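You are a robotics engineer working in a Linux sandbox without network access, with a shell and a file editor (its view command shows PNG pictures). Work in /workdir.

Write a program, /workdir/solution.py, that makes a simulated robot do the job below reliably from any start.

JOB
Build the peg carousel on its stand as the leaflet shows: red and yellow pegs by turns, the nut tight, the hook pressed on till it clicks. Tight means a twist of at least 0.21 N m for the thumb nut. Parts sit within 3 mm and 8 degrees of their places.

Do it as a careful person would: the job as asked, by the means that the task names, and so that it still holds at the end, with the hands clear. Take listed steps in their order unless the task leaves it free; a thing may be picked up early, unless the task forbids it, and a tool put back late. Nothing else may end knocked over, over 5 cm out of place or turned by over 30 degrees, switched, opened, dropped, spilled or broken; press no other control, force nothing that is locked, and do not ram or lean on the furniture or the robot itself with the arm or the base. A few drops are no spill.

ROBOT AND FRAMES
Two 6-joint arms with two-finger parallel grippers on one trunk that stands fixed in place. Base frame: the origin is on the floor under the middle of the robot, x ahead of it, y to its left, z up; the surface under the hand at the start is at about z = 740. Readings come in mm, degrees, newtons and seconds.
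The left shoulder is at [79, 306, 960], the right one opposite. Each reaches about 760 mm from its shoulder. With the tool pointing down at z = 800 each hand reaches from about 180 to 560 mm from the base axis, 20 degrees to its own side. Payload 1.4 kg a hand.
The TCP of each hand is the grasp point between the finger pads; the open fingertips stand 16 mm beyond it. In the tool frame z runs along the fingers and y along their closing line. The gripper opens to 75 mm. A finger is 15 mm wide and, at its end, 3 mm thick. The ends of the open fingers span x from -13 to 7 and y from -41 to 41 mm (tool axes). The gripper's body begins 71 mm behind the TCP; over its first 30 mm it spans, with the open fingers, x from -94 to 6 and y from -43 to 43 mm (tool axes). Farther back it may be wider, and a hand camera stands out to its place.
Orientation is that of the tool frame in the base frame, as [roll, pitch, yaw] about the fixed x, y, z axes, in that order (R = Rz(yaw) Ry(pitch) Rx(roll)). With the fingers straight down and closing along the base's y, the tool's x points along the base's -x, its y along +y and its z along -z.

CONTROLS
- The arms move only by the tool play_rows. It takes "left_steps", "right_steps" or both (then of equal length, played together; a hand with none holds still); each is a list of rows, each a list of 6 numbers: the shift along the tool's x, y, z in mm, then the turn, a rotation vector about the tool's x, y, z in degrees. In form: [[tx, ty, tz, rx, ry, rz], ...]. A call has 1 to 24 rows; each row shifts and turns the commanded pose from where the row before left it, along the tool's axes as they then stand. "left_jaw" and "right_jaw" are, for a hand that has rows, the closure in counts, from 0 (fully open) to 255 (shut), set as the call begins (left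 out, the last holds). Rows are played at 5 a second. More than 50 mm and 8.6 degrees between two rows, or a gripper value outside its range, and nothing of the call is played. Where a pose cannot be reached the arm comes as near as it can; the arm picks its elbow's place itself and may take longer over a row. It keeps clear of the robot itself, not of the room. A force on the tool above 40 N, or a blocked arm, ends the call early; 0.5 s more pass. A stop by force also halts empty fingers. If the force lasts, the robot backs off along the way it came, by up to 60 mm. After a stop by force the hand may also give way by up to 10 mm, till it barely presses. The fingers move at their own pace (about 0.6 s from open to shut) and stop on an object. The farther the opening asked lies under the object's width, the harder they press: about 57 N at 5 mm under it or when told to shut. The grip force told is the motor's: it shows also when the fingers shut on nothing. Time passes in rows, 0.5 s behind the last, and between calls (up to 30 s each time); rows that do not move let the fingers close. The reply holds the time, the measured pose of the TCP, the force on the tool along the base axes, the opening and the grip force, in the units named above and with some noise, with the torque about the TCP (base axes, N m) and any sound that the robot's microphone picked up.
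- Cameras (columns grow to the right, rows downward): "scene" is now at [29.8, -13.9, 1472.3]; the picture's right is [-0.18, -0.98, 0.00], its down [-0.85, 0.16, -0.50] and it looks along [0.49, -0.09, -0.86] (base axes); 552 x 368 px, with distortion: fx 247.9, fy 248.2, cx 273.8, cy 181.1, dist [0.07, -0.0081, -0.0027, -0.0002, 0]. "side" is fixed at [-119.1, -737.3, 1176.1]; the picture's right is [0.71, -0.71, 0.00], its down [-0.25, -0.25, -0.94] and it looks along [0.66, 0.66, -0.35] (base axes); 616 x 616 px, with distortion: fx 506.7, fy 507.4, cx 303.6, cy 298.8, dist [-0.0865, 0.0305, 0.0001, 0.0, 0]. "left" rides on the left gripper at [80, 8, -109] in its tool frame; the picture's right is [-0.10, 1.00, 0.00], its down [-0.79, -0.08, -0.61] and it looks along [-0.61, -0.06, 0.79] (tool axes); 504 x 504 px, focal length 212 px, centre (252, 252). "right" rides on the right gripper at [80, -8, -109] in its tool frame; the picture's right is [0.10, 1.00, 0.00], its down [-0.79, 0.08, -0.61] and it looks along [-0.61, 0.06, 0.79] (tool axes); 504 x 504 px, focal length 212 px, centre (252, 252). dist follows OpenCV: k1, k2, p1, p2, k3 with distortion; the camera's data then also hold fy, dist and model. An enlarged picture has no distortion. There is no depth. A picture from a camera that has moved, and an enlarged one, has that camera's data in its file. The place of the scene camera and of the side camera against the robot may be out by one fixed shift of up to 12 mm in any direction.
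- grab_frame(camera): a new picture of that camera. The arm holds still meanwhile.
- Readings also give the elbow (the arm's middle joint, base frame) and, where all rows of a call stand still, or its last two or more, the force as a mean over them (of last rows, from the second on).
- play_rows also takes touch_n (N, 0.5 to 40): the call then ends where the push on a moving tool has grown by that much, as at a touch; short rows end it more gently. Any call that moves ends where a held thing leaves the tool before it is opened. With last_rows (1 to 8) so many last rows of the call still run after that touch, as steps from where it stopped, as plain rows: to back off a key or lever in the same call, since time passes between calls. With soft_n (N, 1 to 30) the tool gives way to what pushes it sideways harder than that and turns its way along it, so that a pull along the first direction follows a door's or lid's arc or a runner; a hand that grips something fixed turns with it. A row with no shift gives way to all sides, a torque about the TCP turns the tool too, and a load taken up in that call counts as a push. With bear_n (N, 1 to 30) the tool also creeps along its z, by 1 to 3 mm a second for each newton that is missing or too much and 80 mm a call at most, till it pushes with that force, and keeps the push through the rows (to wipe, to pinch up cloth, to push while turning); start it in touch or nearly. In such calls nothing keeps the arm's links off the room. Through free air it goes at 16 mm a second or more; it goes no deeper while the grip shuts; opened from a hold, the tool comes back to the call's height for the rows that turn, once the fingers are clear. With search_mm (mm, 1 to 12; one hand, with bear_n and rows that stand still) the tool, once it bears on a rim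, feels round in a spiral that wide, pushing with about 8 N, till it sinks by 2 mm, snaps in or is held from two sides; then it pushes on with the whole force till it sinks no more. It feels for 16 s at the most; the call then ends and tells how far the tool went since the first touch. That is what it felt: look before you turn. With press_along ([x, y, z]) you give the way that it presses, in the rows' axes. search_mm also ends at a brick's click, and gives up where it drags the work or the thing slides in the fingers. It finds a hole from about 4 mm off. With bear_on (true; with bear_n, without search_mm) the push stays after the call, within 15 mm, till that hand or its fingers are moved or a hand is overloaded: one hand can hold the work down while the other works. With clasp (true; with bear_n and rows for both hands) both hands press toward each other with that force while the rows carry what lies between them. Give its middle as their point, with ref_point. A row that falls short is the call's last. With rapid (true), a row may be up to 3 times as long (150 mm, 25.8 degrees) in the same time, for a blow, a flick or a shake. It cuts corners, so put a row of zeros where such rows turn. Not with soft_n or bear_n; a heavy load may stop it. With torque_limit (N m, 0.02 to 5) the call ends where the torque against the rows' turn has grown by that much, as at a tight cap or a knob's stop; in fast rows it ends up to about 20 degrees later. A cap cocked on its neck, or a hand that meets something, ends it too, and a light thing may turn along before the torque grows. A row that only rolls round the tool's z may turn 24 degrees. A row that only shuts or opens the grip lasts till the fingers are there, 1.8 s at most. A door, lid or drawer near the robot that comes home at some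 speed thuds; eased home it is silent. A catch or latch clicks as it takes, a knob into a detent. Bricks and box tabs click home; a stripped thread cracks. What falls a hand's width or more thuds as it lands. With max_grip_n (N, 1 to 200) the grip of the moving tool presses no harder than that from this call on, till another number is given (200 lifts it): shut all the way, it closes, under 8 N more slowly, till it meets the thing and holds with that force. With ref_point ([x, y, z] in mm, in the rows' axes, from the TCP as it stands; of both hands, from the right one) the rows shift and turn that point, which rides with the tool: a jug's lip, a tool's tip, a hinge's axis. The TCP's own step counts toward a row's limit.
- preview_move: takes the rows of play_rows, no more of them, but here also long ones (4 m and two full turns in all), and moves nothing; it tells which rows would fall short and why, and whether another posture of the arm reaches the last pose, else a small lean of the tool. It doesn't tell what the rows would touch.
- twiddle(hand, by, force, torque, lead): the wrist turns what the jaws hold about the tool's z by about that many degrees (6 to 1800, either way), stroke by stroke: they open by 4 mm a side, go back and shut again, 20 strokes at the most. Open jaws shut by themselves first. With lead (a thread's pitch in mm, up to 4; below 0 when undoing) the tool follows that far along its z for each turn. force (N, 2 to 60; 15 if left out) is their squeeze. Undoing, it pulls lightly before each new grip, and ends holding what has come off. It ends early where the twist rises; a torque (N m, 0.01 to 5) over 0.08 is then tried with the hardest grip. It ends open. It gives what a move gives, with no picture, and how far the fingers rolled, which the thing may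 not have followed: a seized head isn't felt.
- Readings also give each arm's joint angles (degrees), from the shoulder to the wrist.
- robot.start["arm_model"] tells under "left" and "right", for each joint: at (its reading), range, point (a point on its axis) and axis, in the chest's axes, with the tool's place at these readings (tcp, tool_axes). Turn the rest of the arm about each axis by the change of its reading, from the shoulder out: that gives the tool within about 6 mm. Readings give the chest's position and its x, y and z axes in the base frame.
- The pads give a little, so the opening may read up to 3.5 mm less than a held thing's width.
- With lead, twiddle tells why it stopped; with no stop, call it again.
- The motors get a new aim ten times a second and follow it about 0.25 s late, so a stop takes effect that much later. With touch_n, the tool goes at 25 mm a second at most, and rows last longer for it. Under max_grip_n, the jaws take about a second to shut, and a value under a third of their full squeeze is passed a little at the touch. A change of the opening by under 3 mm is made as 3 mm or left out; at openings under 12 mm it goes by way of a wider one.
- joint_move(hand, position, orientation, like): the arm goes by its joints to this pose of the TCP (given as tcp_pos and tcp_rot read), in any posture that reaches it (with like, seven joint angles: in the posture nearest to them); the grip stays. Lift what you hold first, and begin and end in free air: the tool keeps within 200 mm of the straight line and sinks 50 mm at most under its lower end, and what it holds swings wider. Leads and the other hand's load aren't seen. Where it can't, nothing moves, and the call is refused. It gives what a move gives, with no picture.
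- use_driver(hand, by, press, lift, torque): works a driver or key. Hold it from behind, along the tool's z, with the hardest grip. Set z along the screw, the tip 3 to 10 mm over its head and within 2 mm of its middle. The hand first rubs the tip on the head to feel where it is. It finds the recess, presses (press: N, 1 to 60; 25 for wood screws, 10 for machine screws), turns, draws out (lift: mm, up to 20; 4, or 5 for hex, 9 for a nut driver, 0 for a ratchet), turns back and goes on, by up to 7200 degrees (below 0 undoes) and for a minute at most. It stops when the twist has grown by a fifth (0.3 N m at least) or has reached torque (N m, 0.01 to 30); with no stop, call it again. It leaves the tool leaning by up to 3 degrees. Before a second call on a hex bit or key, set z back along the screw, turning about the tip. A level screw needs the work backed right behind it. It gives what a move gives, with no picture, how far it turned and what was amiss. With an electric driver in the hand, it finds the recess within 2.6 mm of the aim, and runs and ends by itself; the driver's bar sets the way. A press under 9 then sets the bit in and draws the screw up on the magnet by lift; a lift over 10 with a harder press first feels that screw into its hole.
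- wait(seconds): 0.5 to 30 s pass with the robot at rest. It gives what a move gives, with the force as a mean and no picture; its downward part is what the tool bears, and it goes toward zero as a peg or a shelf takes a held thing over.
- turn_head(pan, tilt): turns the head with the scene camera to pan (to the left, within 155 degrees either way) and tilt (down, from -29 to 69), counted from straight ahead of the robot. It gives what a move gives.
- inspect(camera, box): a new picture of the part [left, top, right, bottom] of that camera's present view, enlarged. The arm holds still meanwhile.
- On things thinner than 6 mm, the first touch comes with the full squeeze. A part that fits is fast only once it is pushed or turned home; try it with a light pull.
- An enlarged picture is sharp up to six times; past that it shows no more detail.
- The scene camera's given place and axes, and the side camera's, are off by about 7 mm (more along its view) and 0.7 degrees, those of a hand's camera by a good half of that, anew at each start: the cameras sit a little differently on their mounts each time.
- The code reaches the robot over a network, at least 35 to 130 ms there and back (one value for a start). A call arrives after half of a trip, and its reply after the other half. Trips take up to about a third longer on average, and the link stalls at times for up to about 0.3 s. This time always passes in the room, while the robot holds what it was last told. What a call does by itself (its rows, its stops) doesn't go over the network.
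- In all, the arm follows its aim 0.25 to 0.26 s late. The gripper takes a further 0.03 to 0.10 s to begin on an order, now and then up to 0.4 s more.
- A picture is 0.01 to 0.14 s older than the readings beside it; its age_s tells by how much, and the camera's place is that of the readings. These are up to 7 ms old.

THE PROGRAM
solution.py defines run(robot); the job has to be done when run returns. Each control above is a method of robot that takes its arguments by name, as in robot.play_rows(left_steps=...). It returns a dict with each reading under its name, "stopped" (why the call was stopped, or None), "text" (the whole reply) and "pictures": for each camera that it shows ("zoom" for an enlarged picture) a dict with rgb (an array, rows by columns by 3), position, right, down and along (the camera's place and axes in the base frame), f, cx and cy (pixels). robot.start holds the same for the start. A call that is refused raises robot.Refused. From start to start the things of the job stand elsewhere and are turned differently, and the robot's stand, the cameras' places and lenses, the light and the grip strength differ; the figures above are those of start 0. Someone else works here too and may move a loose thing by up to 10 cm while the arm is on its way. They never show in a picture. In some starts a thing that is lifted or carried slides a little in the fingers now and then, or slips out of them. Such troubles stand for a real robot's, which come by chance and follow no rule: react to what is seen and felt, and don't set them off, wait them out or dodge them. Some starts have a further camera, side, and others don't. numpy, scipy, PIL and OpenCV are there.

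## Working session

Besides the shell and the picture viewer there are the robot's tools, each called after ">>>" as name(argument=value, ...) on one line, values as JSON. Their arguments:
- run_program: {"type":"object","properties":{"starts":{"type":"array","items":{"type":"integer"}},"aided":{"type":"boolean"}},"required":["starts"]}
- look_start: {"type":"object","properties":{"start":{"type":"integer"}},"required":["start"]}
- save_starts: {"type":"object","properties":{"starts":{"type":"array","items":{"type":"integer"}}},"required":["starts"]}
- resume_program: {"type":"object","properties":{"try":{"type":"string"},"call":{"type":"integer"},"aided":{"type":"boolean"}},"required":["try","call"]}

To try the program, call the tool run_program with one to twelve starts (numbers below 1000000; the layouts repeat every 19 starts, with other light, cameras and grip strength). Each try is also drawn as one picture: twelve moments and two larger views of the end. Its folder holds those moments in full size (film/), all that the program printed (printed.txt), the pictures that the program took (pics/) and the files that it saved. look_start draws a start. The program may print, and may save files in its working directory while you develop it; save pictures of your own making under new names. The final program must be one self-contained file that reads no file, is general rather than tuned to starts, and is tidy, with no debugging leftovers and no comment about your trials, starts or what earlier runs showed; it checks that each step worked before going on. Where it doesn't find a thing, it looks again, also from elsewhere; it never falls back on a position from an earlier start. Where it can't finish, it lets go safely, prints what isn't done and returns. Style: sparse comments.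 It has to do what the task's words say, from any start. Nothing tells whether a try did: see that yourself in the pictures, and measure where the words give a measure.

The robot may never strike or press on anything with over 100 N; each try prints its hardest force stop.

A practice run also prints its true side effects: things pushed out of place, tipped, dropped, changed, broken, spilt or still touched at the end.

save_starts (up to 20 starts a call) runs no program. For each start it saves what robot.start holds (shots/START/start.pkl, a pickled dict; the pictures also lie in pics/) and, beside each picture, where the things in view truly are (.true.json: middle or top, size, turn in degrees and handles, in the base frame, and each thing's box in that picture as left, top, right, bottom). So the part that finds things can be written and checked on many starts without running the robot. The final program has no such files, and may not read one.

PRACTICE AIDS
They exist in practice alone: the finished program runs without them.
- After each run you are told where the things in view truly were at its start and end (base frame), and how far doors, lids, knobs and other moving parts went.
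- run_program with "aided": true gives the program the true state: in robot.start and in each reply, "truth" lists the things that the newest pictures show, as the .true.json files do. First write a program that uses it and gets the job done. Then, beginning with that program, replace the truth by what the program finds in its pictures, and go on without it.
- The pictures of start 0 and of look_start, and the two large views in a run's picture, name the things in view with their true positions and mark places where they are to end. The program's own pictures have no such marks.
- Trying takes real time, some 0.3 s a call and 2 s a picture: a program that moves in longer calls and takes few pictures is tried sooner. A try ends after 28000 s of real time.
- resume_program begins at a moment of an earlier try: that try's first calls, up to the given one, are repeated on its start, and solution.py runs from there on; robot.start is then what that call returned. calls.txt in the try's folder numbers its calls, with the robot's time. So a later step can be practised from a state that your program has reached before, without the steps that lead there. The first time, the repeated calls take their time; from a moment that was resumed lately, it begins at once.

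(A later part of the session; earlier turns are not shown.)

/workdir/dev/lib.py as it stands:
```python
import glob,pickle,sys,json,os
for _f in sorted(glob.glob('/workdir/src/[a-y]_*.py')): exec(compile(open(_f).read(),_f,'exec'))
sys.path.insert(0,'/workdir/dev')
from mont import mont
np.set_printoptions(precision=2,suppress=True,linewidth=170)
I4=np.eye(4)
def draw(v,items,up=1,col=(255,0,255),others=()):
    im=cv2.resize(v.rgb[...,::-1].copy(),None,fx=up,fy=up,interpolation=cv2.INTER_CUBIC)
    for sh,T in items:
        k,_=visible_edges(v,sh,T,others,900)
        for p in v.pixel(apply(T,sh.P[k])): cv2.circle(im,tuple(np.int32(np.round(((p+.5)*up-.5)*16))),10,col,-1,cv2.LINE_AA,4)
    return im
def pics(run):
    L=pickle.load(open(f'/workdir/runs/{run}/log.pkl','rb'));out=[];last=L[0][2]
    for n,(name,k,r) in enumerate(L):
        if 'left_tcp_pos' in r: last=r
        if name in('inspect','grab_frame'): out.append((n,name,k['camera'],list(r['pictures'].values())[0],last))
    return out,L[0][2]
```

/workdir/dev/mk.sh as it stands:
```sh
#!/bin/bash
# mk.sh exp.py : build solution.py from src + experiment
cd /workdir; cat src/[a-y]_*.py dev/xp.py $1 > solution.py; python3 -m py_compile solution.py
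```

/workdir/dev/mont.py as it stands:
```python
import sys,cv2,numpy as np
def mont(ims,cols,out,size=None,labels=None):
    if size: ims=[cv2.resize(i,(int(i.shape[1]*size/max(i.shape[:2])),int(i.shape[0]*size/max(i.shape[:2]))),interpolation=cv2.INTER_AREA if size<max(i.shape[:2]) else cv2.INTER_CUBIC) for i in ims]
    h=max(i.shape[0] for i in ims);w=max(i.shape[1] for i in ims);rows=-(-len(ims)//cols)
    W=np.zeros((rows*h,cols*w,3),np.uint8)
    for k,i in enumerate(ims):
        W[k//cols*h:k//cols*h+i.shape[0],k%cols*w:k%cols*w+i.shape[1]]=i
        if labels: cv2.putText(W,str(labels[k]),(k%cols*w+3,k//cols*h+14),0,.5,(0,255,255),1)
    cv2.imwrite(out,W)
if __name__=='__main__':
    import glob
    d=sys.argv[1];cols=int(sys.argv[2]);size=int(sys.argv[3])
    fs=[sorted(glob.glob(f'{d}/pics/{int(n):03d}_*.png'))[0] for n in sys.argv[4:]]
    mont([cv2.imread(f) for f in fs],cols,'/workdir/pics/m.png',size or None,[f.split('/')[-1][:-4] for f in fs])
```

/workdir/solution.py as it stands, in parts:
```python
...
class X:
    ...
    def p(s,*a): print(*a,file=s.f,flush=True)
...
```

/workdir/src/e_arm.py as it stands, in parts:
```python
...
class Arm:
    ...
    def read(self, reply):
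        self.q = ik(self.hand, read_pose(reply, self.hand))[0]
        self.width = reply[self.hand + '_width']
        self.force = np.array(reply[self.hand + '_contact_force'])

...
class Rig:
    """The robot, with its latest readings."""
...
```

>>> run_program(starts=[0,1,2,3,4,5,6,7,8,9,10,11], aided=true)

```text
start 0: the program ran to its end; ended at 60 s after 39 calls; force stops 0; side effects: none; picture: runs/011_start0/film.png
truly, at the start (base frame, mm): carousel arm middle [470.0, 165.0, 755.0], turned 10.0 degrees; carousel arm middle [483.0, 28.0, 755.0], turned -145.0 degrees; carousel arm middle [469.0, 256.0, 755.0], turned -5.0 degrees; carousel arm middle [563.0, 166.0, 763.0], turned -90.0 degrees; carousel arm middle [645.0, 45.0, 755.0], turned 10.0 degrees; carousel arm middle [703.0, 194.0, 759.0], turned 171.0 degrees; hub cover middle [656.0, -406.0, 757.0], turned 117.0 degrees; red hanging peg middle [484.0, -290.0, 786.0], turned 47.0 degrees; red hanging peg middle [505.0, -370.0, 787.0], turned -90.0 degrees; red hanging peg middle [538.0, -471.0, 781.0], turned 113.0 degrees; yellow hanging peg middle [435.0, -320.0, 787.0], turned -90.0 degrees; yellow hanging peg middle [415.0, -414.0, 786.0], turned -43.0 degrees; yellow hanging peg middle [433.0, -481.0, 781.0], turned -95.0 degrees; thumb nut middle [618.0, -190.0, 754.0], turned 139.0 degrees; swivel hook middle [580.0, -300.0, 789.0], turned -90.0 degrees; carousel hub middle [560.0, -100.0, 828.0], turned -90.0 degrees
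truly, at the end (base frame, mm): carousel arm middle [470.0, 165.0, 755.0], turned 10.0 degrees; carousel arm middle [483.0, 28.0, 755.0], turned -145.0 degrees; carousel arm middle [469.0, 256.0, 755.0], turned -5.0 degrees; carousel arm middle [563.0, 166.0, 763.0], turned -90.0 degrees; carousel arm middle [645.0, 45.0, 755.0], turned 10.0 degrees; carousel arm middle [703.0, 194.0, 759.0], turned 171.0 degrees; hub cover middle [656.0, -406.0, 757.0], turned 117.0 degrees; red hanging peg middle [484.0, -290.0, 786.0], turned 47.0 degrees; red hanging peg middle [505.0, -370.0, 787.0], turned -90.0 degrees; red hanging peg middle [538.0, -471.0, 781.0], turned 113.0 degrees; yellow hanging peg middle [435.0, -320.0, 787.0], turned -90.0 degrees; yellow hanging peg middle [415.0, -414.0, 786.0], turned -43.0 degrees; yellow hanging peg middle [433.0, -481.0, 781.0], turned -95.0 degrees; thumb nut middle [618.0, -190.0, 754.0], turned 139.0 degrees; swivel hook middle [580.0, -300.0, 789.0], turned -90.0 degrees

start 1: the program ran to its end; ended at 60 s after 45 calls; force stops 0; side effects: none; picture: runs/011_start1/film.png
truly, at the start (base frame, mm): carousel arm middle [375.0, 166.0, 763.0], turned -90.0 degrees; carousel arm middle [507.0, 264.0, 755.0], turned 80.0 degrees; carousel arm middle [428.0, 28.0, 755.0], turned 158.0 degrees; carousel arm middle [604.0, 33.0, 755.0], turned 108.0 degrees; carousel arm middle [559.0, 166.0, 763.0], turned -90.0 degrees; carousel arm middle [633.0, 169.0, 762.0], turned -120.0 degrees; hub cover middle [653.0, -416.0, 757.0], turned 12.0 degrees; red hanging peg middle [480.0, -263.0, 781.0], turned -1.0 degrees; red hanging peg middle [505.0, -351.0, 781.0], turned 27.0 degrees; red hanging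 peg middle [514.0, -432.0, 781.0], turned -89.0 degrees; yellow hanging peg middle [439.0, -238.0, 781.0], turned 43.0 degrees; yellow hanging peg middle [360.0, -375.0, 781.0], turned -81.0 degrees; yellow hanging peg middle [358.0, -413.0, 781.0], turned -159.0 degrees; thumb nut middle [588.0, -279.0, 754.0], turned -133.0 degrees; swivel hook middle [569.0, -199.0, 756.0], turned -168.0 degrees; carousel hub middle [510.0, -100.0, 828.0], turned -90.0 degrees
truly, at the end (base frame, mm): carousel arm middle [375.0, 166.0, 763.0], turned -90.0 degrees; carousel arm middle [507.0, 264.0, 755.0], turned 80.0 degrees; carousel arm middle [428.0, 28.0, 755.0], turned 158.0 degrees; carousel arm middle [604.0, 33.0, 755.0], turned 108.0 degrees; carousel arm middle [559.0, 166.0, 763.0], turned -90.0 degrees; carousel arm middle [633.0, 169.0, 762.0], turned -120.0 degrees; hub cover middle [653.0, -416.0, 757.0], turned 12.0 degrees; red hanging peg middle [480.0, -263.0, 781.0], turned -1.0 degrees; red hanging peg middle [505.0, -351.0, 781.0], turned 27.0 degrees; red hanging peg middle [514.0, -432.0, 781.0], turned -89.0 degrees; yellow hanging peg middle [439.0, -238.0, 781.0], turned 43.0 degrees; yellow hanging peg middle [360.0, -375.0, 781.0], turned -81.0 degrees; yellow hanging peg middle [358.0, -413.0, 781.0], turned -159.0 degrees; thumb nut middle [588.0, -279.0, 754.0], turned -133.0 degrees; swivel hook middle [569.0, -199.0, 756.0], turned -168.0 degrees

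start 2: the program ran to its end; ended at 62 s after 38 calls; force stops 0; side effects: none; picture: runs/011_start2/film.png
truly, at the start (base frame, mm): carousel arm middle [461.0, 113.0, 755.0], turned -87.0 degrees; carousel arm middle [463.0, 330.0, 758.0], turned 87.0 degrees; carousel arm middle [538.0, 262.0, 763.0], turned -79.0 degrees; carousel arm middle [660.0, 295.0, 763.0], turned 142.0 degrees; carousel arm middle [564.0, 146.0, 755.0], turned 162.0 degrees; carousel arm middle [652.0, 150.0, 755.0], turned -92.0 degrees; hub cover middle [623.0, -317.0, 757.0], turned 103.0 degrees; red hanging peg middle [478.0, -190.0, 781.0], turned -134.0 degrees; red hanging peg middle [505.0, -270.0, 787.0], turned -90.0 degrees; red hanging peg middle [532.0, -389.0, 781.0], turned -82.0 degrees; yellow hanging peg middle [408.0, -196.0, 781.0], turned 49.0 degrees; yellow hanging peg middle [462.0, -277.0, 781.0], turned -4.0 degrees; yellow hanging peg middle [413.0, -359.0, 781.0], turned -4.0 degrees; thumb nut middle [625.0, -170.0, 754.0], turned -170.0 degrees; swivel hook middle [557.0, -222.0, 757.0], turned -175.0 degrees; carousel hub middle [560.0, 0.0, 828.0], turned -90.0 degrees
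truly, at the end (base frame, mm): carousel arm middle [461.0, 113.0, 755.0], turned -87.0 degrees; carousel arm middle [463.0, 330.0, 758.0], turned 87.0 degrees; carousel arm middle [538.0, 262.0, 763.0], turned -79.0 degrees; carousel arm middle [660.0, 295.0, 763.0], turned 142.0 degrees; carousel arm middle [564.0, 146.0, 755.0], turned 162.0 degrees; carousel arm middle [652.0, 150.0, 755.0], turned -92.0 degrees; hub cover middle [623.0, -317.0, 757.0], turned 103.0 degrees; red hanging peg middle [478.0, -190.0, 781.0], turned -134.0 degrees; red hanging peg middle [505.0, -270.0, 787.0], turned -90.0 degrees; red hanging peg middle [532.0, -389.0, 781.0], turned -82.0 degrees; yellow hanging peg middle [408.0, -196.0, 781.0], turned 49.0 degrees; yellow hanging peg middle [462.0, -277.0, 781.0], turned -4.0 degrees; yellow hanging peg middle [413.0, -359.0, 781.0], turned -4.0 degrees; thumb nut middle [625.0, -170.0, 754.0], turned -170.0 degrees; swivel hook middle [557.0, -222.0, 757.0], turned -175.0 degrees

start 3: the program crashed; ended at 9 s after 4 calls; force stops 0; side effects: none; picture: runs/011_start3/film.png
truly, at the start (base frame, mm): carousel arm middle [376.0, 141.0, 755.0], turned -179.0 degrees; carousel arm middle [539.0, 372.0, 755.0], turned 1.0 degrees; carousel arm middle [467.0, 266.0, 763.0], turned -90.0 degrees; carousel arm middle [674.0, 322.0, 750.0], turned 112.0 degrees; carousel arm middle [381.0, 278.0, 763.0], turned 151.0 degrees; carousel arm middle [597.0, 145.0, 755.0], turned -137.0 degrees; hub cover middle [648.0, -304.0, 757.0], turned -160.0 degrees; red hanging peg middle [436.0, -168.0, 781.0], turned -150.0 degrees; red hanging peg middle [499.0, -279.0, 781.0], turned 83.0 degrees; red hanging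 peg middle [502.0, -360.0, 781.0], turned 97.0 degrees; yellow hanging peg middle [368.0, -191.0, 787.0], turned 101.0 degrees; yellow hanging peg middle [385.0, -270.0, 787.0], turned -90.0 degrees; yellow hanging peg middle [387.0, -367.0, 781.0], turned 171.0 degrees; thumb nut middle [552.0, -213.0, 754.0], turned 174.0 degrees; swivel hook middle [519.0, -135.0, 756.0], turned -33.0 degrees
truly, at the end (base frame, mm): carousel arm middle [376.0, 141.0, 755.0], turned -179.0 degrees; carousel arm middle [539.0, 372.0, 755.0], turned 1.0 degrees; carousel arm middle [467.0, 266.0, 763.0], turned -90.0 degrees; carousel arm middle [674.0, 322.0, 750.0], turned 112.0 degrees; carousel arm middle [381.0, 278.0, 763.0], turned 151.0 degrees; carousel arm middle [597.0, 145.0, 755.0], turned -137.0 degrees; hub cover middle [648.0, -304.0, 757.0], turned -160.0 degrees; red hanging peg middle [436.0, -168.0, 781.0], turned -150.0 degrees; red hanging peg middle [499.0, -279.0, 781.0], turned 83.0 degrees; red hanging peg middle [502.0, -360.0, 781.0], turned 97.0 degrees; yellow hanging peg middle [368.0, -191.0, 787.0], turned 101.0 degrees; yellow hanging peg middle [385.0, -270.0, 787.0], turned -90.0 degrees; yellow hanging peg middle [387.0, -367.0, 781.0], turned 171.0 degrees; thumb nut middle [552.0, -213.0, 754.0], turned 174.0 degrees; swivel hook middle [519.0, -135.0, 756.0], turned -33.0 degrees
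Traceback (most recent call last):
  File "solution.py", line 815, in run
    hub=np.array([t['centre'] for t in out['truth']+robot.start['truth'] if 'carousel hub' in t['name']][0]);out['hub']=hub
                 ~~~~~~~~~~~~~~~~~~~~~~~~~~~~~~~~~~~~~~~~~~~~~~~~~~~~~~~~~~~~~~~~~~~~~~~~~~~~~~~~~~~~~~~^^^
IndexError: list index out of range

start 4: the program ran to its end; ended at 63 s after 40 calls; force stops 0; side effects: none; picture: runs/011_start4/film.png
truly, at the start (base frame, mm): carousel arm middle [388.0, 225.0, 755.0], turned -98.0 degrees; carousel arm middle [642.0, 404.0, 752.0], turned -3.0 degrees; carousel arm middle [436.0, 184.0, 755.0], turned 91.0 degrees; carousel arm middle [605.0, 161.0, 755.0], turned 63.0 degrees; carousel arm middle [504.0, 364.0, 762.0], turned -57.0 degrees; carousel arm middle [386.0, 408.0, 755.0], turned 178.0 degrees; hub cover middle [565.0, -266.0, 757.0], turned 50.0 degrees; red hanging peg middle [494.0, -148.0, 781.0], turned -29.0 degrees; red hanging peg middle [455.0, -220.0, 787.0], turned -90.0 degrees; red hanging peg middle [455.0, -270.0, 787.0], turned -90.0 degrees; yellow hanging peg middle [400.0, -184.0, 786.0], turned 90.0 degrees; yellow hanging peg middle [385.0, -220.0, 787.0], turned -90.0 degrees; yellow hanging peg middle [370.0, -333.0, 781.0], turned -99.0 degrees; thumb nut middle [569.0, -40.0, 754.0], turned 88.0 degrees; swivel hook middle [530.0, -94.0, 756.0], turned -66.0 degrees; carousel hub middle [510.0, 50.0, 828.0], turned -90.0 degrees
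truly, at the end (base frame, mm): carousel arm middle [388.0, 225.0, 755.0], turned -98.0 degrees; carousel arm middle [642.0, 404.0, 752.0], turned -3.0 degrees; carousel arm middle [436.0, 184.0, 755.0], turned 91.0 degrees; carousel arm middle [605.0, 161.0, 755.0], turned 63.0 degrees; carousel arm middle [504.0, 364.0, 762.0], turned -57.0 degrees; carousel arm middle [386.0, 408.0, 755.0], turned 178.0 degrees; hub cover middle [565.0, -266.0, 757.0], turned 50.0 degrees; red hanging peg middle [494.0, -148.0, 781.0], turned -29.0 degrees; red hanging peg middle [455.0, -220.0, 787.0], turned -90.0 degrees; red hanging peg middle [455.0, -270.0, 787.0], turned -90.0 degrees; yellow hanging peg middle [400.0, -184.0, 786.0], turned 90.0 degrees; yellow hanging peg middle [385.0, -220.0, 787.0], turned -90.0 degrees; yellow hanging peg middle [370.0, -333.0, 781.0], turned -99.0 degrees; thumb nut middle [569.0, -40.0, 754.0], turned 88.0 degrees; swivel hook middle [530.0, -94.0, 756.0], turned -66.0 degrees

start 5: the program ran to its end; ended at 62 s after 39 calls; force stops 0; side effects: none; picture: runs/011_start5/film.png
truly, at the start (base frame, mm): carousel arm middle [325.0, 466.0, 763.0], turned -90.0 degrees; carousel arm middle [371.0, 466.0, 763.0], turned -90.0 degrees; carousel arm middle [512.0, 512.0, 762.0], turned -87.0 degrees; carousel arm middle [525.0, 357.0, 755.0], turned 1.0 degrees; carousel arm middle [356.0, 358.0, 755.0], turned 23.0 degrees; carousel arm middle [609.0, 548.0, 750.0], turned -100.0 degrees; hub cover middle [621.0, -96.0, 755.0], turned 118.0 degrees; red hanging peg middle [397.0, 50.0, 781.0], turned -35.0 degrees; red hanging peg middle [444.0, -56.0, 781.0], turned -56.0 degrees; red hanging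 peg middle [379.0, -138.0, 781.0], turned 116.0 degrees; yellow hanging peg middle [356.0, 54.0, 781.0], turned 149.0 degrees; yellow hanging peg middle [280.0, -63.0, 781.0], turned 1.0 degrees; yellow hanging peg middle [288.0, -134.0, 781.0], turned 13.0 degrees; thumb nut middle [513.0, 28.0, 754.0], turned 73.0 degrees; swivel hook middle [499.0, 76.0, 756.0], turned -20.0 degrees; carousel hub middle [460.0, 200.0, 828.0], turned -90.0 degrees
truly, at the end (base frame, mm): carousel arm middle [325.0, 466.0, 763.0], turned -90.0 degrees; carousel arm middle [371.0, 466.0, 763.0], turned -90.0 degrees; carousel arm middle [512.0, 512.0, 762.0], turned -87.0 degrees; carousel arm middle [525.0, 357.0, 755.0], turned 1.0 degrees; carousel arm middle [356.0, 358.0, 755.0], turned 23.0 degrees; carousel arm middle [609.0, 548.0, 750.0], turned -100.0 degrees; hub cover middle [621.0, -96.0, 755.0], turned 118.0 degrees; red hanging peg middle [397.0, 50.0, 781.0], turned -35.0 degrees; red hanging peg middle [444.0, -56.0, 781.0], turned -56.0 degrees; red hanging peg middle [379.0, -138.0, 781.0], turned 116.0 degrees; yellow hanging peg middle [356.0, 54.0, 781.0], turned 149.0 degrees; yellow hanging peg middle [280.0, -63.0, 781.0], turned 1.0 degrees; yellow hanging peg middle [288.0, -134.0, 781.0], turned 13.0 degrees; thumb nut middle [513.0, 28.0, 754.0], turned 73.0 degrees; swivel hook middle [499.0, 76.0, 756.0], turned -20.0 degrees

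start 6: the program crashed; ended at 9 s after 4 calls; force stops 0; side effects: none; picture: runs/011_start6/film.png
truly, at the start (base frame, mm): carousel arm middle [510.0, 420.0, 755.0], turned -171.0 degrees; carousel arm middle [504.0, 193.0, 755.0], turned -176.0 degrees; carousel arm middle [614.0, 175.0, 755.0], turned -87.0 degrees; carousel arm middle [413.0, 298.0, 763.0], turned 81.0 degrees; carousel arm middle [559.0, 316.0, 763.0], turned -90.0 degrees; carousel arm middle [671.0, 397.0, 753.0], turned 61.0 degrees; hub cover middle [616.0, -182.0, 757.0], turned 176.0 degrees; red hanging peg middle [475.0, -56.0, 781.0], turned -139.0 degrees; red hanging peg middle [455.0, -220.0, 787.0], turned -90.0 degrees; red hanging peg middle [455.0, -270.0, 787.0], turned -90.0 degrees; yellow hanging peg middle [410.0, -87.0, 781.0], turned -50.0 degrees; yellow hanging peg middle [385.0, -220.0, 787.0], turned -90.0 degrees; yellow hanging peg middle [385.0, -270.0, 787.0], turned -90.0 degrees; thumb nut middle [593.0, -78.0, 754.0], turned -113.0 degrees; swivel hook middle [518.0, -175.0, 756.0], turned 34.0 degrees
truly, at the end (base frame, mm): carousel arm middle [510.0, 420.0, 755.0], turned -171.0 degrees; carousel arm middle [504.0, 193.0, 755.0], turned -176.0 degrees; carousel arm middle [614.0, 175.0, 755.0], turned -87.0 degrees; carousel arm middle [413.0, 298.0, 763.0], turned 81.0 degrees; carousel arm middle [559.0, 316.0, 763.0], turned -90.0 degrees; carousel arm middle [671.0, 397.0, 753.0], turned 61.0 degrees; hub cover middle [616.0, -182.0, 757.0], turned 176.0 degrees; red hanging peg middle [475.0, -56.0, 781.0], turned -139.0 degrees; red hanging peg middle [455.0, -220.0, 787.0], turned -90.0 degrees; red hanging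 peg middle [455.0, -270.0, 787.0], turned -90.0 degrees; yellow hanging peg middle [410.0, -87.0, 781.0], turned -50.0 degrees; yellow hanging peg middle [385.0, -220.0, 787.0], turned -90.0 degrees; yellow hanging peg middle [385.0, -270.0, 787.0], turned -90.0 degrees; thumb nut middle [593.0, -78.0, 754.0], turned -113.0 degrees; swivel hook middle [518.0, -175.0, 756.0], turned 34.0 degrees
Traceback (most recent call last):
  File "solution.py", line 815, in run
    hub=np.array([t['centre'] for t in out['truth']+robot.start['truth'] if 'carousel hub' in t['name']][0]);out['hub']=hub
                 ~~~~~~~~~~~~~~~~~~~~~~~~~~~~~~~~~~~~~~~~~~~~~~~~~~~~~~~~~~~~~~~~~~~~~~~~~~~~~~~~~~~~~~~^^^
IndexError: list index out of range

start 7: the program ran to its end; ended at 63 s after 38 calls; force stops 0; side effects: none; picture: runs/011_start7/film.png
truly, at the start (base frame, mm): carousel arm middle [375.0, 316.0, 763.0], turned -90.0 degrees; carousel arm middle [421.0, 316.0, 763.0], turned -90.0 degrees; carousel arm middle [649.0, 410.0, 752.0], turned -1.0 degrees; carousel arm middle [578.0, 183.0, 755.0], turned 79.0 degrees; carousel arm middle [530.0, 332.0, 760.0], turned -3.0 degrees; carousel arm middle [412.0, 160.0, 755.0], turned 166.0 degrees; hub cover middle [638.0, -228.0, 757.0], turned 93.0 degrees; red hanging peg middle [513.0, -78.0, 781.0], turned -9.0 degrees; red hanging peg middle [527.0, -246.0, 781.0], turned 131.0 degrees; red hanging peg middle [455.0, -270.0, 787.0], turned -90.0 degrees; yellow hanging peg middle [415.0, -128.0, 781.0], turned -179.0 degrees; yellow hanging peg middle [385.0, -220.0, 787.0], turned -90.0 degrees; yellow hanging peg middle [385.0, -270.0, 787.0], turned -90.0 degrees; thumb nut middle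 [600.0, -150.0, 754.0], turned -90.0 degrees; swivel hook middle [584.0, -91.0, 756.0], turned 31.0 degrees; carousel hub middle [510.0, 50.0, 828.0], turned -90.0 degrees
truly, at the end (base frame, mm): carousel arm middle [375.0, 316.0, 763.0], turned -90.0 degrees; carousel arm middle [421.0, 316.0, 763.0], turned -90.0 degrees; carousel arm middle [649.0, 410.0, 752.0], turned -1.0 degrees; carousel arm middle [578.0, 183.0, 755.0], turned 79.0 degrees; carousel arm middle [530.0, 332.0, 760.0], turned -3.0 degrees; carousel arm middle [412.0, 160.0, 755.0], turned 166.0 degrees; hub cover middle [638.0, -228.0, 757.0], turned 93.0 degrees; red hanging peg middle [513.0, -78.0, 781.0], turned -9.0 degrees; red hanging peg middle [527.0, -246.0, 781.0], turned 131.0 degrees; red hanging peg middle [455.0, -270.0, 787.0], turned -90.0 degrees; yellow hanging peg middle [415.0, -128.0, 781.0], turned -179.0 degrees; yellow hanging peg middle [385.0, -220.0, 787.0], turned -90.0 degrees; yellow hanging peg middle [385.0, -270.0, 787.0], turned -90.0 degrees; thumb nut middle [600.0, -150.0, 754.0], turned -90.0 degrees; swivel hook middle [584.0, -91.0, 756.0], turned 31.0 degrees

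start 8: the program ran to its end; ended at 59 s after 38 calls; force stops 0; side effects: none; picture: runs/011_start8/film.png
truly, at the start (base frame, mm): carousel arm middle [535.0, 1.0, 755.0], turned -123.0 degrees; carousel arm middle [444.0, 144.0, 763.0], turned -10.0 degrees; carousel arm middle [406.0, 71.0, 755.0], turned -7.0 degrees; carousel arm middle [433.0, 278.0, 753.0], turned 29.0 degrees; carousel arm middle [559.0, 166.0, 763.0], turned -90.0 degrees; carousel arm middle [639.0, 31.0, 755.0], turned -87.0 degrees; hub cover middle [685.0, -368.0, 753.0], turned 87.0 degrees; red hanging peg middle [422.0, -306.0, 781.0], turned 58.0 degrees; red hanging peg middle [468.0, -366.0, 786.0], turned 90.0 degrees; red hanging peg middle [423.0, -478.0, 781.0], turned 128.0 degrees; yellow hanging peg middle [381.0, -275.0, 781.0], turned 73.0 degrees; yellow hanging peg middle [385.0, -370.0, 787.0], turned -90.0 degrees; yellow hanging peg middle [385.0, -420.0, 787.0], turned -90.0 degrees; thumb nut middle [548.0, -275.0, 754.0], turned -100.0 degrees; swivel hook middle [510.0, -328.0, 756.0], turned 16.0 degrees; carousel hub middle [510.0, -100.0, 828.0], turned -90.0 degrees
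truly, at the end (base frame, mm): carousel arm middle [535.0, 1.0, 755.0], turned -123.0 degrees; carousel arm middle [444.0, 144.0, 763.0], turned -10.0 degrees; carousel arm middle [406.0, 71.0, 755.0], turned -7.0 degrees; carousel arm middle [433.0, 278.0, 753.0], turned 29.0 degrees; carousel arm middle [559.0, 166.0, 763.0], turned -90.0 degrees; carousel arm middle [639.0, 31.0, 755.0], turned -87.0 degrees; hub cover middle [685.0, -368.0, 753.0], turned 87.0 degrees; red hanging peg middle [422.0, -306.0, 781.0], turned 58.0 degrees; red hanging peg middle [468.0, -366.0, 786.0], turned 90.0 degrees; red hanging peg middle [423.0, -478.0, 781.0], turned 128.0 degrees; yellow hanging peg middle [381.0, -275.0, 781.0], turned 73.0 degrees; yellow hanging peg middle [385.0, -370.0, 787.0], turned -90.0 degrees; yellow hanging peg middle [385.0, -420.0, 787.0], turned -90.0 degrees; thumb nut middle [548.0, -275.0, 754.0], turned -100.0 degrees; swivel hook middle [510.0, -328.0, 756.0], turned 16.0 degrees

start 9: the program crashed; ended at 9 s after 4 calls; force stops 0; side effects: none; picture: runs/011_start9/film.png
truly, at the start (base frame, mm): carousel arm middle [425.0, 266.0, 763.0], turned -90.0 degrees; carousel arm middle [489.0, 262.0, 763.0], turned 101.0 degrees; carousel arm middle [671.0, 133.0, 755.0], turned 86.0 degrees; carousel arm middle [577.0, 374.0, 755.0], turned 60.0 degrees; carousel arm middle [709.0, 291.0, 752.0], turned -27.0 degrees; carousel arm middle [526.0, 130.0, 755.0], turned 173.0 degrees; hub cover middle [678.0, -295.0, 757.0], turned 2.0 degrees; red hanging peg middle [485.0, -189.0, 787.0], turned 125.0 degrees; red hanging peg middle [548.0, -282.0, 781.0], turned -167.0 degrees; red hanging peg middle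 [545.0, -344.0, 781.0], turned 131.0 degrees; yellow hanging peg middle [466.0, -238.0, 781.0], turned -157.0 degrees; yellow hanging peg middle [378.0, -286.0, 781.0], turned -176.0 degrees; yellow hanging peg middle [405.0, -372.0, 781.0], turned -142.0 degrees; thumb nut middle [650.0, -200.0, 754.0], turned -90.0 degrees; swivel hook middle [570.0, -117.0, 756.0], turned -54.0 degrees
truly, at the end (base frame, mm): carousel arm middle [425.0, 266.0, 763.0], turned -90.0 degrees; carousel arm middle [489.0, 262.0, 763.0], turned 101.0 degrees; carousel arm middle [671.0, 133.0, 755.0], turned 86.0 degrees; carousel arm middle [577.0, 374.0, 755.0], turned 60.0 degrees; carousel arm middle [709.0, 291.0, 752.0], turned -27.0 degrees; carousel arm middle [526.0, 130.0, 755.0], turned 173.0 degrees; hub cover middle [678.0, -295.0, 757.0], turned 2.0 degrees; red hanging peg middle [485.0, -189.0, 787.0], turned 125.0 degrees; red hanging peg middle [548.0, -282.0, 781.0], turned -167.0 degrees; red hanging peg middle [545.0, -344.0, 781.0], turned 131.0 degrees; yellow hanging peg middle [466.0, -238.0, 781.0], turned -157.0 degrees; yellow hanging peg middle [378.0, -286.0, 781.0], turned -176.0 degrees; yellow hanging peg middle [405.0, -372.0, 781.0], turned -142.0 degrees; thumb nut middle [650.0, -200.0, 754.0], turned -90.0 degrees; swivel hook middle [570.0, -117.0, 756.0], turned -54.0 degrees
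Traceback (most recent call last):
  File "solution.py", line 815, in run
    hub=np.array([t['centre'] for t in out['truth']+robot.start['truth'] if 'carousel hub' in t['name']][0]);out['hub']=hub
                 ~~~~~~~~~~~~~~~~~~~~~~~~~~~~~~~~~~~~~~~~~~~~~~~~~~~~~~~~~~~~~~~~~~~~~~~~~~~~~~~~~~~~~~~^^^
IndexError: list index out of range

start 10: the program ran to its end; ended at 64 s after 40 calls; force stops 0; side effects: none; picture: runs/011_start10/film.png
truly, at the start (base frame, mm): carousel arm middle [378.0, 178.0, 761.0], turned -98.0 degrees; carousel arm middle [421.0, 216.0, 763.0], turned -90.0 degrees; carousel arm middle [503.0, 126.0, 755.0], turned 180.0 degrees; carousel arm middle [484.0, 267.0, 760.0], turned 94.0 degrees; carousel arm middle [688.0, 270.0, 752.0], turned 35.0 degrees; carousel arm middle [663.0, 187.0, 757.0], turned 177.0 degrees; hub cover middle [618.0, -338.0, 757.0], turned 34.0 degrees; red hanging peg middle [425.0, -188.0, 781.0], turned 102.0 degrees; red hanging peg middle [428.0, -333.0, 781.0], turned -155.0 degrees; red hanging peg middle [419.0, -383.0, 781.0], turned 30.0 degrees; yellow hanging peg middle [378.0, -206.0, 781.0], turned 169.0 degrees; yellow hanging peg middle [385.0, -308.0, 787.0], turned -87.0 degrees; yellow hanging peg middle [350.0, -395.0, 781.0], turned -128.0 degrees; thumb nut middle [582.0, -162.0, 754.0], turned 170.0 degrees; swivel hook middle [515.0, -168.0, 756.0], turned 67.0 degrees; carousel hub middle [510.0, -50.0, 828.0], turned -90.0 degrees
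truly, at the end (base frame, mm): carousel arm middle [378.0, 178.0, 761.0], turned -98.0 degrees; carousel arm middle [421.0, 216.0, 763.0], turned -90.0 degrees; carousel arm middle [503.0, 126.0, 755.0], turned 180.0 degrees; carousel arm middle [484.0, 267.0, 760.0], turned 94.0 degrees; carousel arm middle [688.0, 270.0, 752.0], turned 35.0 degrees; carousel arm middle [663.0, 187.0, 757.0], turned 177.0 degrees; hub cover middle [618.0, -338.0, 757.0], turned 34.0 degrees; red hanging peg middle [425.0, -188.0, 781.0], turned 102.0 degrees; red hanging peg middle [428.0, -333.0, 781.0], turned -155.0 degrees; red hanging peg middle [419.0, -383.0, 781.0], turned 30.0 degrees; yellow hanging peg middle [378.0, -206.0, 781.0], turned 169.0 degrees; yellow hanging peg middle [385.0, -308.0, 787.0], turned -87.0 degrees; yellow hanging peg middle [350.0, -395.0, 781.0], turned -128.0 degrees; thumb nut middle [582.0, -162.0, 754.0], turned 170.0 degrees; swivel hook middle [515.0, -168.0, 756.0], turned 67.0 degrees

start 11: the program crashed; ended at 9 s after 4 calls; force stops 0; side effects: none; picture: runs/011_start11/film.png
truly, at the start (base frame, mm): carousel arm middle [464.0, 186.0, 755.0], turned -161.0 degrees; carousel arm middle [421.0, 316.0, 763.0], turned -90.0 degrees; carousel arm middle [467.0, 316.0, 763.0], turned -90.0 degrees; carousel arm middle [513.0, 316.0, 763.0], turned -90.0 degrees; carousel arm middle [612.0, 165.0, 755.0], turned -10.0 degrees; carousel arm middle [641.0, 322.0, 750.0], turned -179.0 degrees; hub cover middle [640.0, -265.0, 757.0], turned 86.0 degrees; red hanging peg middle [511.0, -80.0, 781.0], turned -161.0 degrees; red hanging peg middle [492.0, -233.0, 781.0], turned -106.0 degrees; red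 hanging peg middle [455.0, -270.0, 787.0], turned -90.0 degrees; yellow hanging peg middle [370.0, -73.0, 781.0], turned -156.0 degrees; yellow hanging peg middle [383.0, -224.0, 757.0], turned -98.0 degrees; yellow hanging peg middle [385.0, -270.0, 787.0], turned -90.0 degrees; thumb nut middle [612.0, -94.0, 754.0], turned -139.0 degrees; swivel hook middle [560.0, -173.0, 756.0], turned 75.0 degrees
truly, at the end (base frame, mm): carousel arm middle [464.0, 186.0, 755.0], turned -161.0 degrees; carousel arm middle [421.0, 316.0, 763.0], turned -90.0 degrees; carousel arm middle [467.0, 316.0, 763.0], turned -90.0 degrees; carousel arm middle [513.0, 316.0, 763.0], turned -90.0 degrees; carousel arm middle [612.0, 165.0, 755.0], turned -10.0 degrees; carousel arm middle [641.0, 322.0, 750.0], turned -179.0 degrees; hub cover middle [640.0, -265.0, 757.0], turned 86.0 degrees; red hanging peg middle [511.0, -80.0, 781.0], turned -161.0 degrees; red hanging peg middle [492.0, -233.0, 781.0], turned -106.0 degrees; red hanging peg middle [455.0, -270.0, 787.0], turned -90.0 degrees; yellow hanging peg middle [370.0, -73.0, 781.0], turned -156.0 degrees; yellow hanging peg middle [383.0, -224.0, 757.0], turned -98.0 degrees; yellow hanging peg middle [385.0, -270.0, 787.0], turned -90.0 degrees; thumb nut middle [612.0, -94.0, 754.0], turned -139.0 degrees; swivel hook middle [560.0, -173.0, 756.0], turned 75.0 degrees
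Traceback (most recent call last):
  File "solution.py", line 815, in run
    hub=np.array([t['centre'] for t in out['truth']+robot.start['truth'] if 'carousel hub' in t['name']][0]);out['hub']=hub
                 ~~~~~~~~~~~~~~~~~~~~~~~~~~~~~~~~~~~~~~~~~~~~~~~~~~~~~~~~~~~~~~~~~~~~~~~~~~~~~~~~~~~~~~~^^^
IndexError: list index out of range
```

```bash
cd /workdir
cat > dev/s1.py <<'E'
exec(open('/workdir/dev/lib.py').read())
def mosaic(wide,tiles,f=1000.0):
    spans=[(np.array([[0,0],t['rgb'].shape[1::-1]])-[t['cx'],t['cy']])/t['f']*f for t in tiles]
    low,high=np.min(spans,(0,1)),np.max(spans,(0,1));size=tuple(int(v) for v in high-low)
    def laid(p,image):
        s=f/p['f']
        return cv2.warpAffine(image,np.array([[s,0,(.5-p['cx'])*s-low[0]-.5],[0,s,(.5-p['cy'])*s-low[1]-.5]]),size,flags=cv2.INTER_LINEAR)
    rough=laid(wide,wide['rgb']).astype(np.float32);total=np.zeros_like(rough);weight=np.full(rough.shape[:2],1e-4,np.float32)
    total+=rough*1e-4
    for t in tiles:
        h,w=t['rgb'].shape[:2]
        edge=np.minimum.outer(np.minimum(np.arange(h),np.arange(h)[::-1]),np.minimum(np.arange(w),np.arange(w)[::-1]))
        a=laid(t,np.clip((edge-1)/25,0,1).astype(np.float32));im=laid(t,t['rgb']).astype(np.float32)
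        k=(a>.5)&(im.max(2)<235)&(rough.min(2)>30);g=np.median(rough[k][::7]/np.maximum(im[k][::7],1),0)
        total+=im*g*a[...,None];weight+=a
    return dict(wide,rgb=total/weight[...,None],f=f,cx=-low[0],cy=-low[1])
if __name__=='__main__':
  ims=[]
  for s in (0,5):
    o=pickle.load(open(f'runs/011_start{s}/out.pkl','rb'));t=time.time();m=mosaic(o['all'],[t for b,t in o['tiles']]);print(time.time()-t,m['rgb'].shape,m['rgb'].max())
    ims.append(np.clip(m['rgb'][...,::-1],0,255).astype(np.uint8))
  mont(ims,1,'pics/m.png')
E
python3 dev/s1.py
```

```text
0.7270300388336182 (548, 1495, 3) 259.00308
0.8673117160797119 (612, 1610, 3) 288.10913
```

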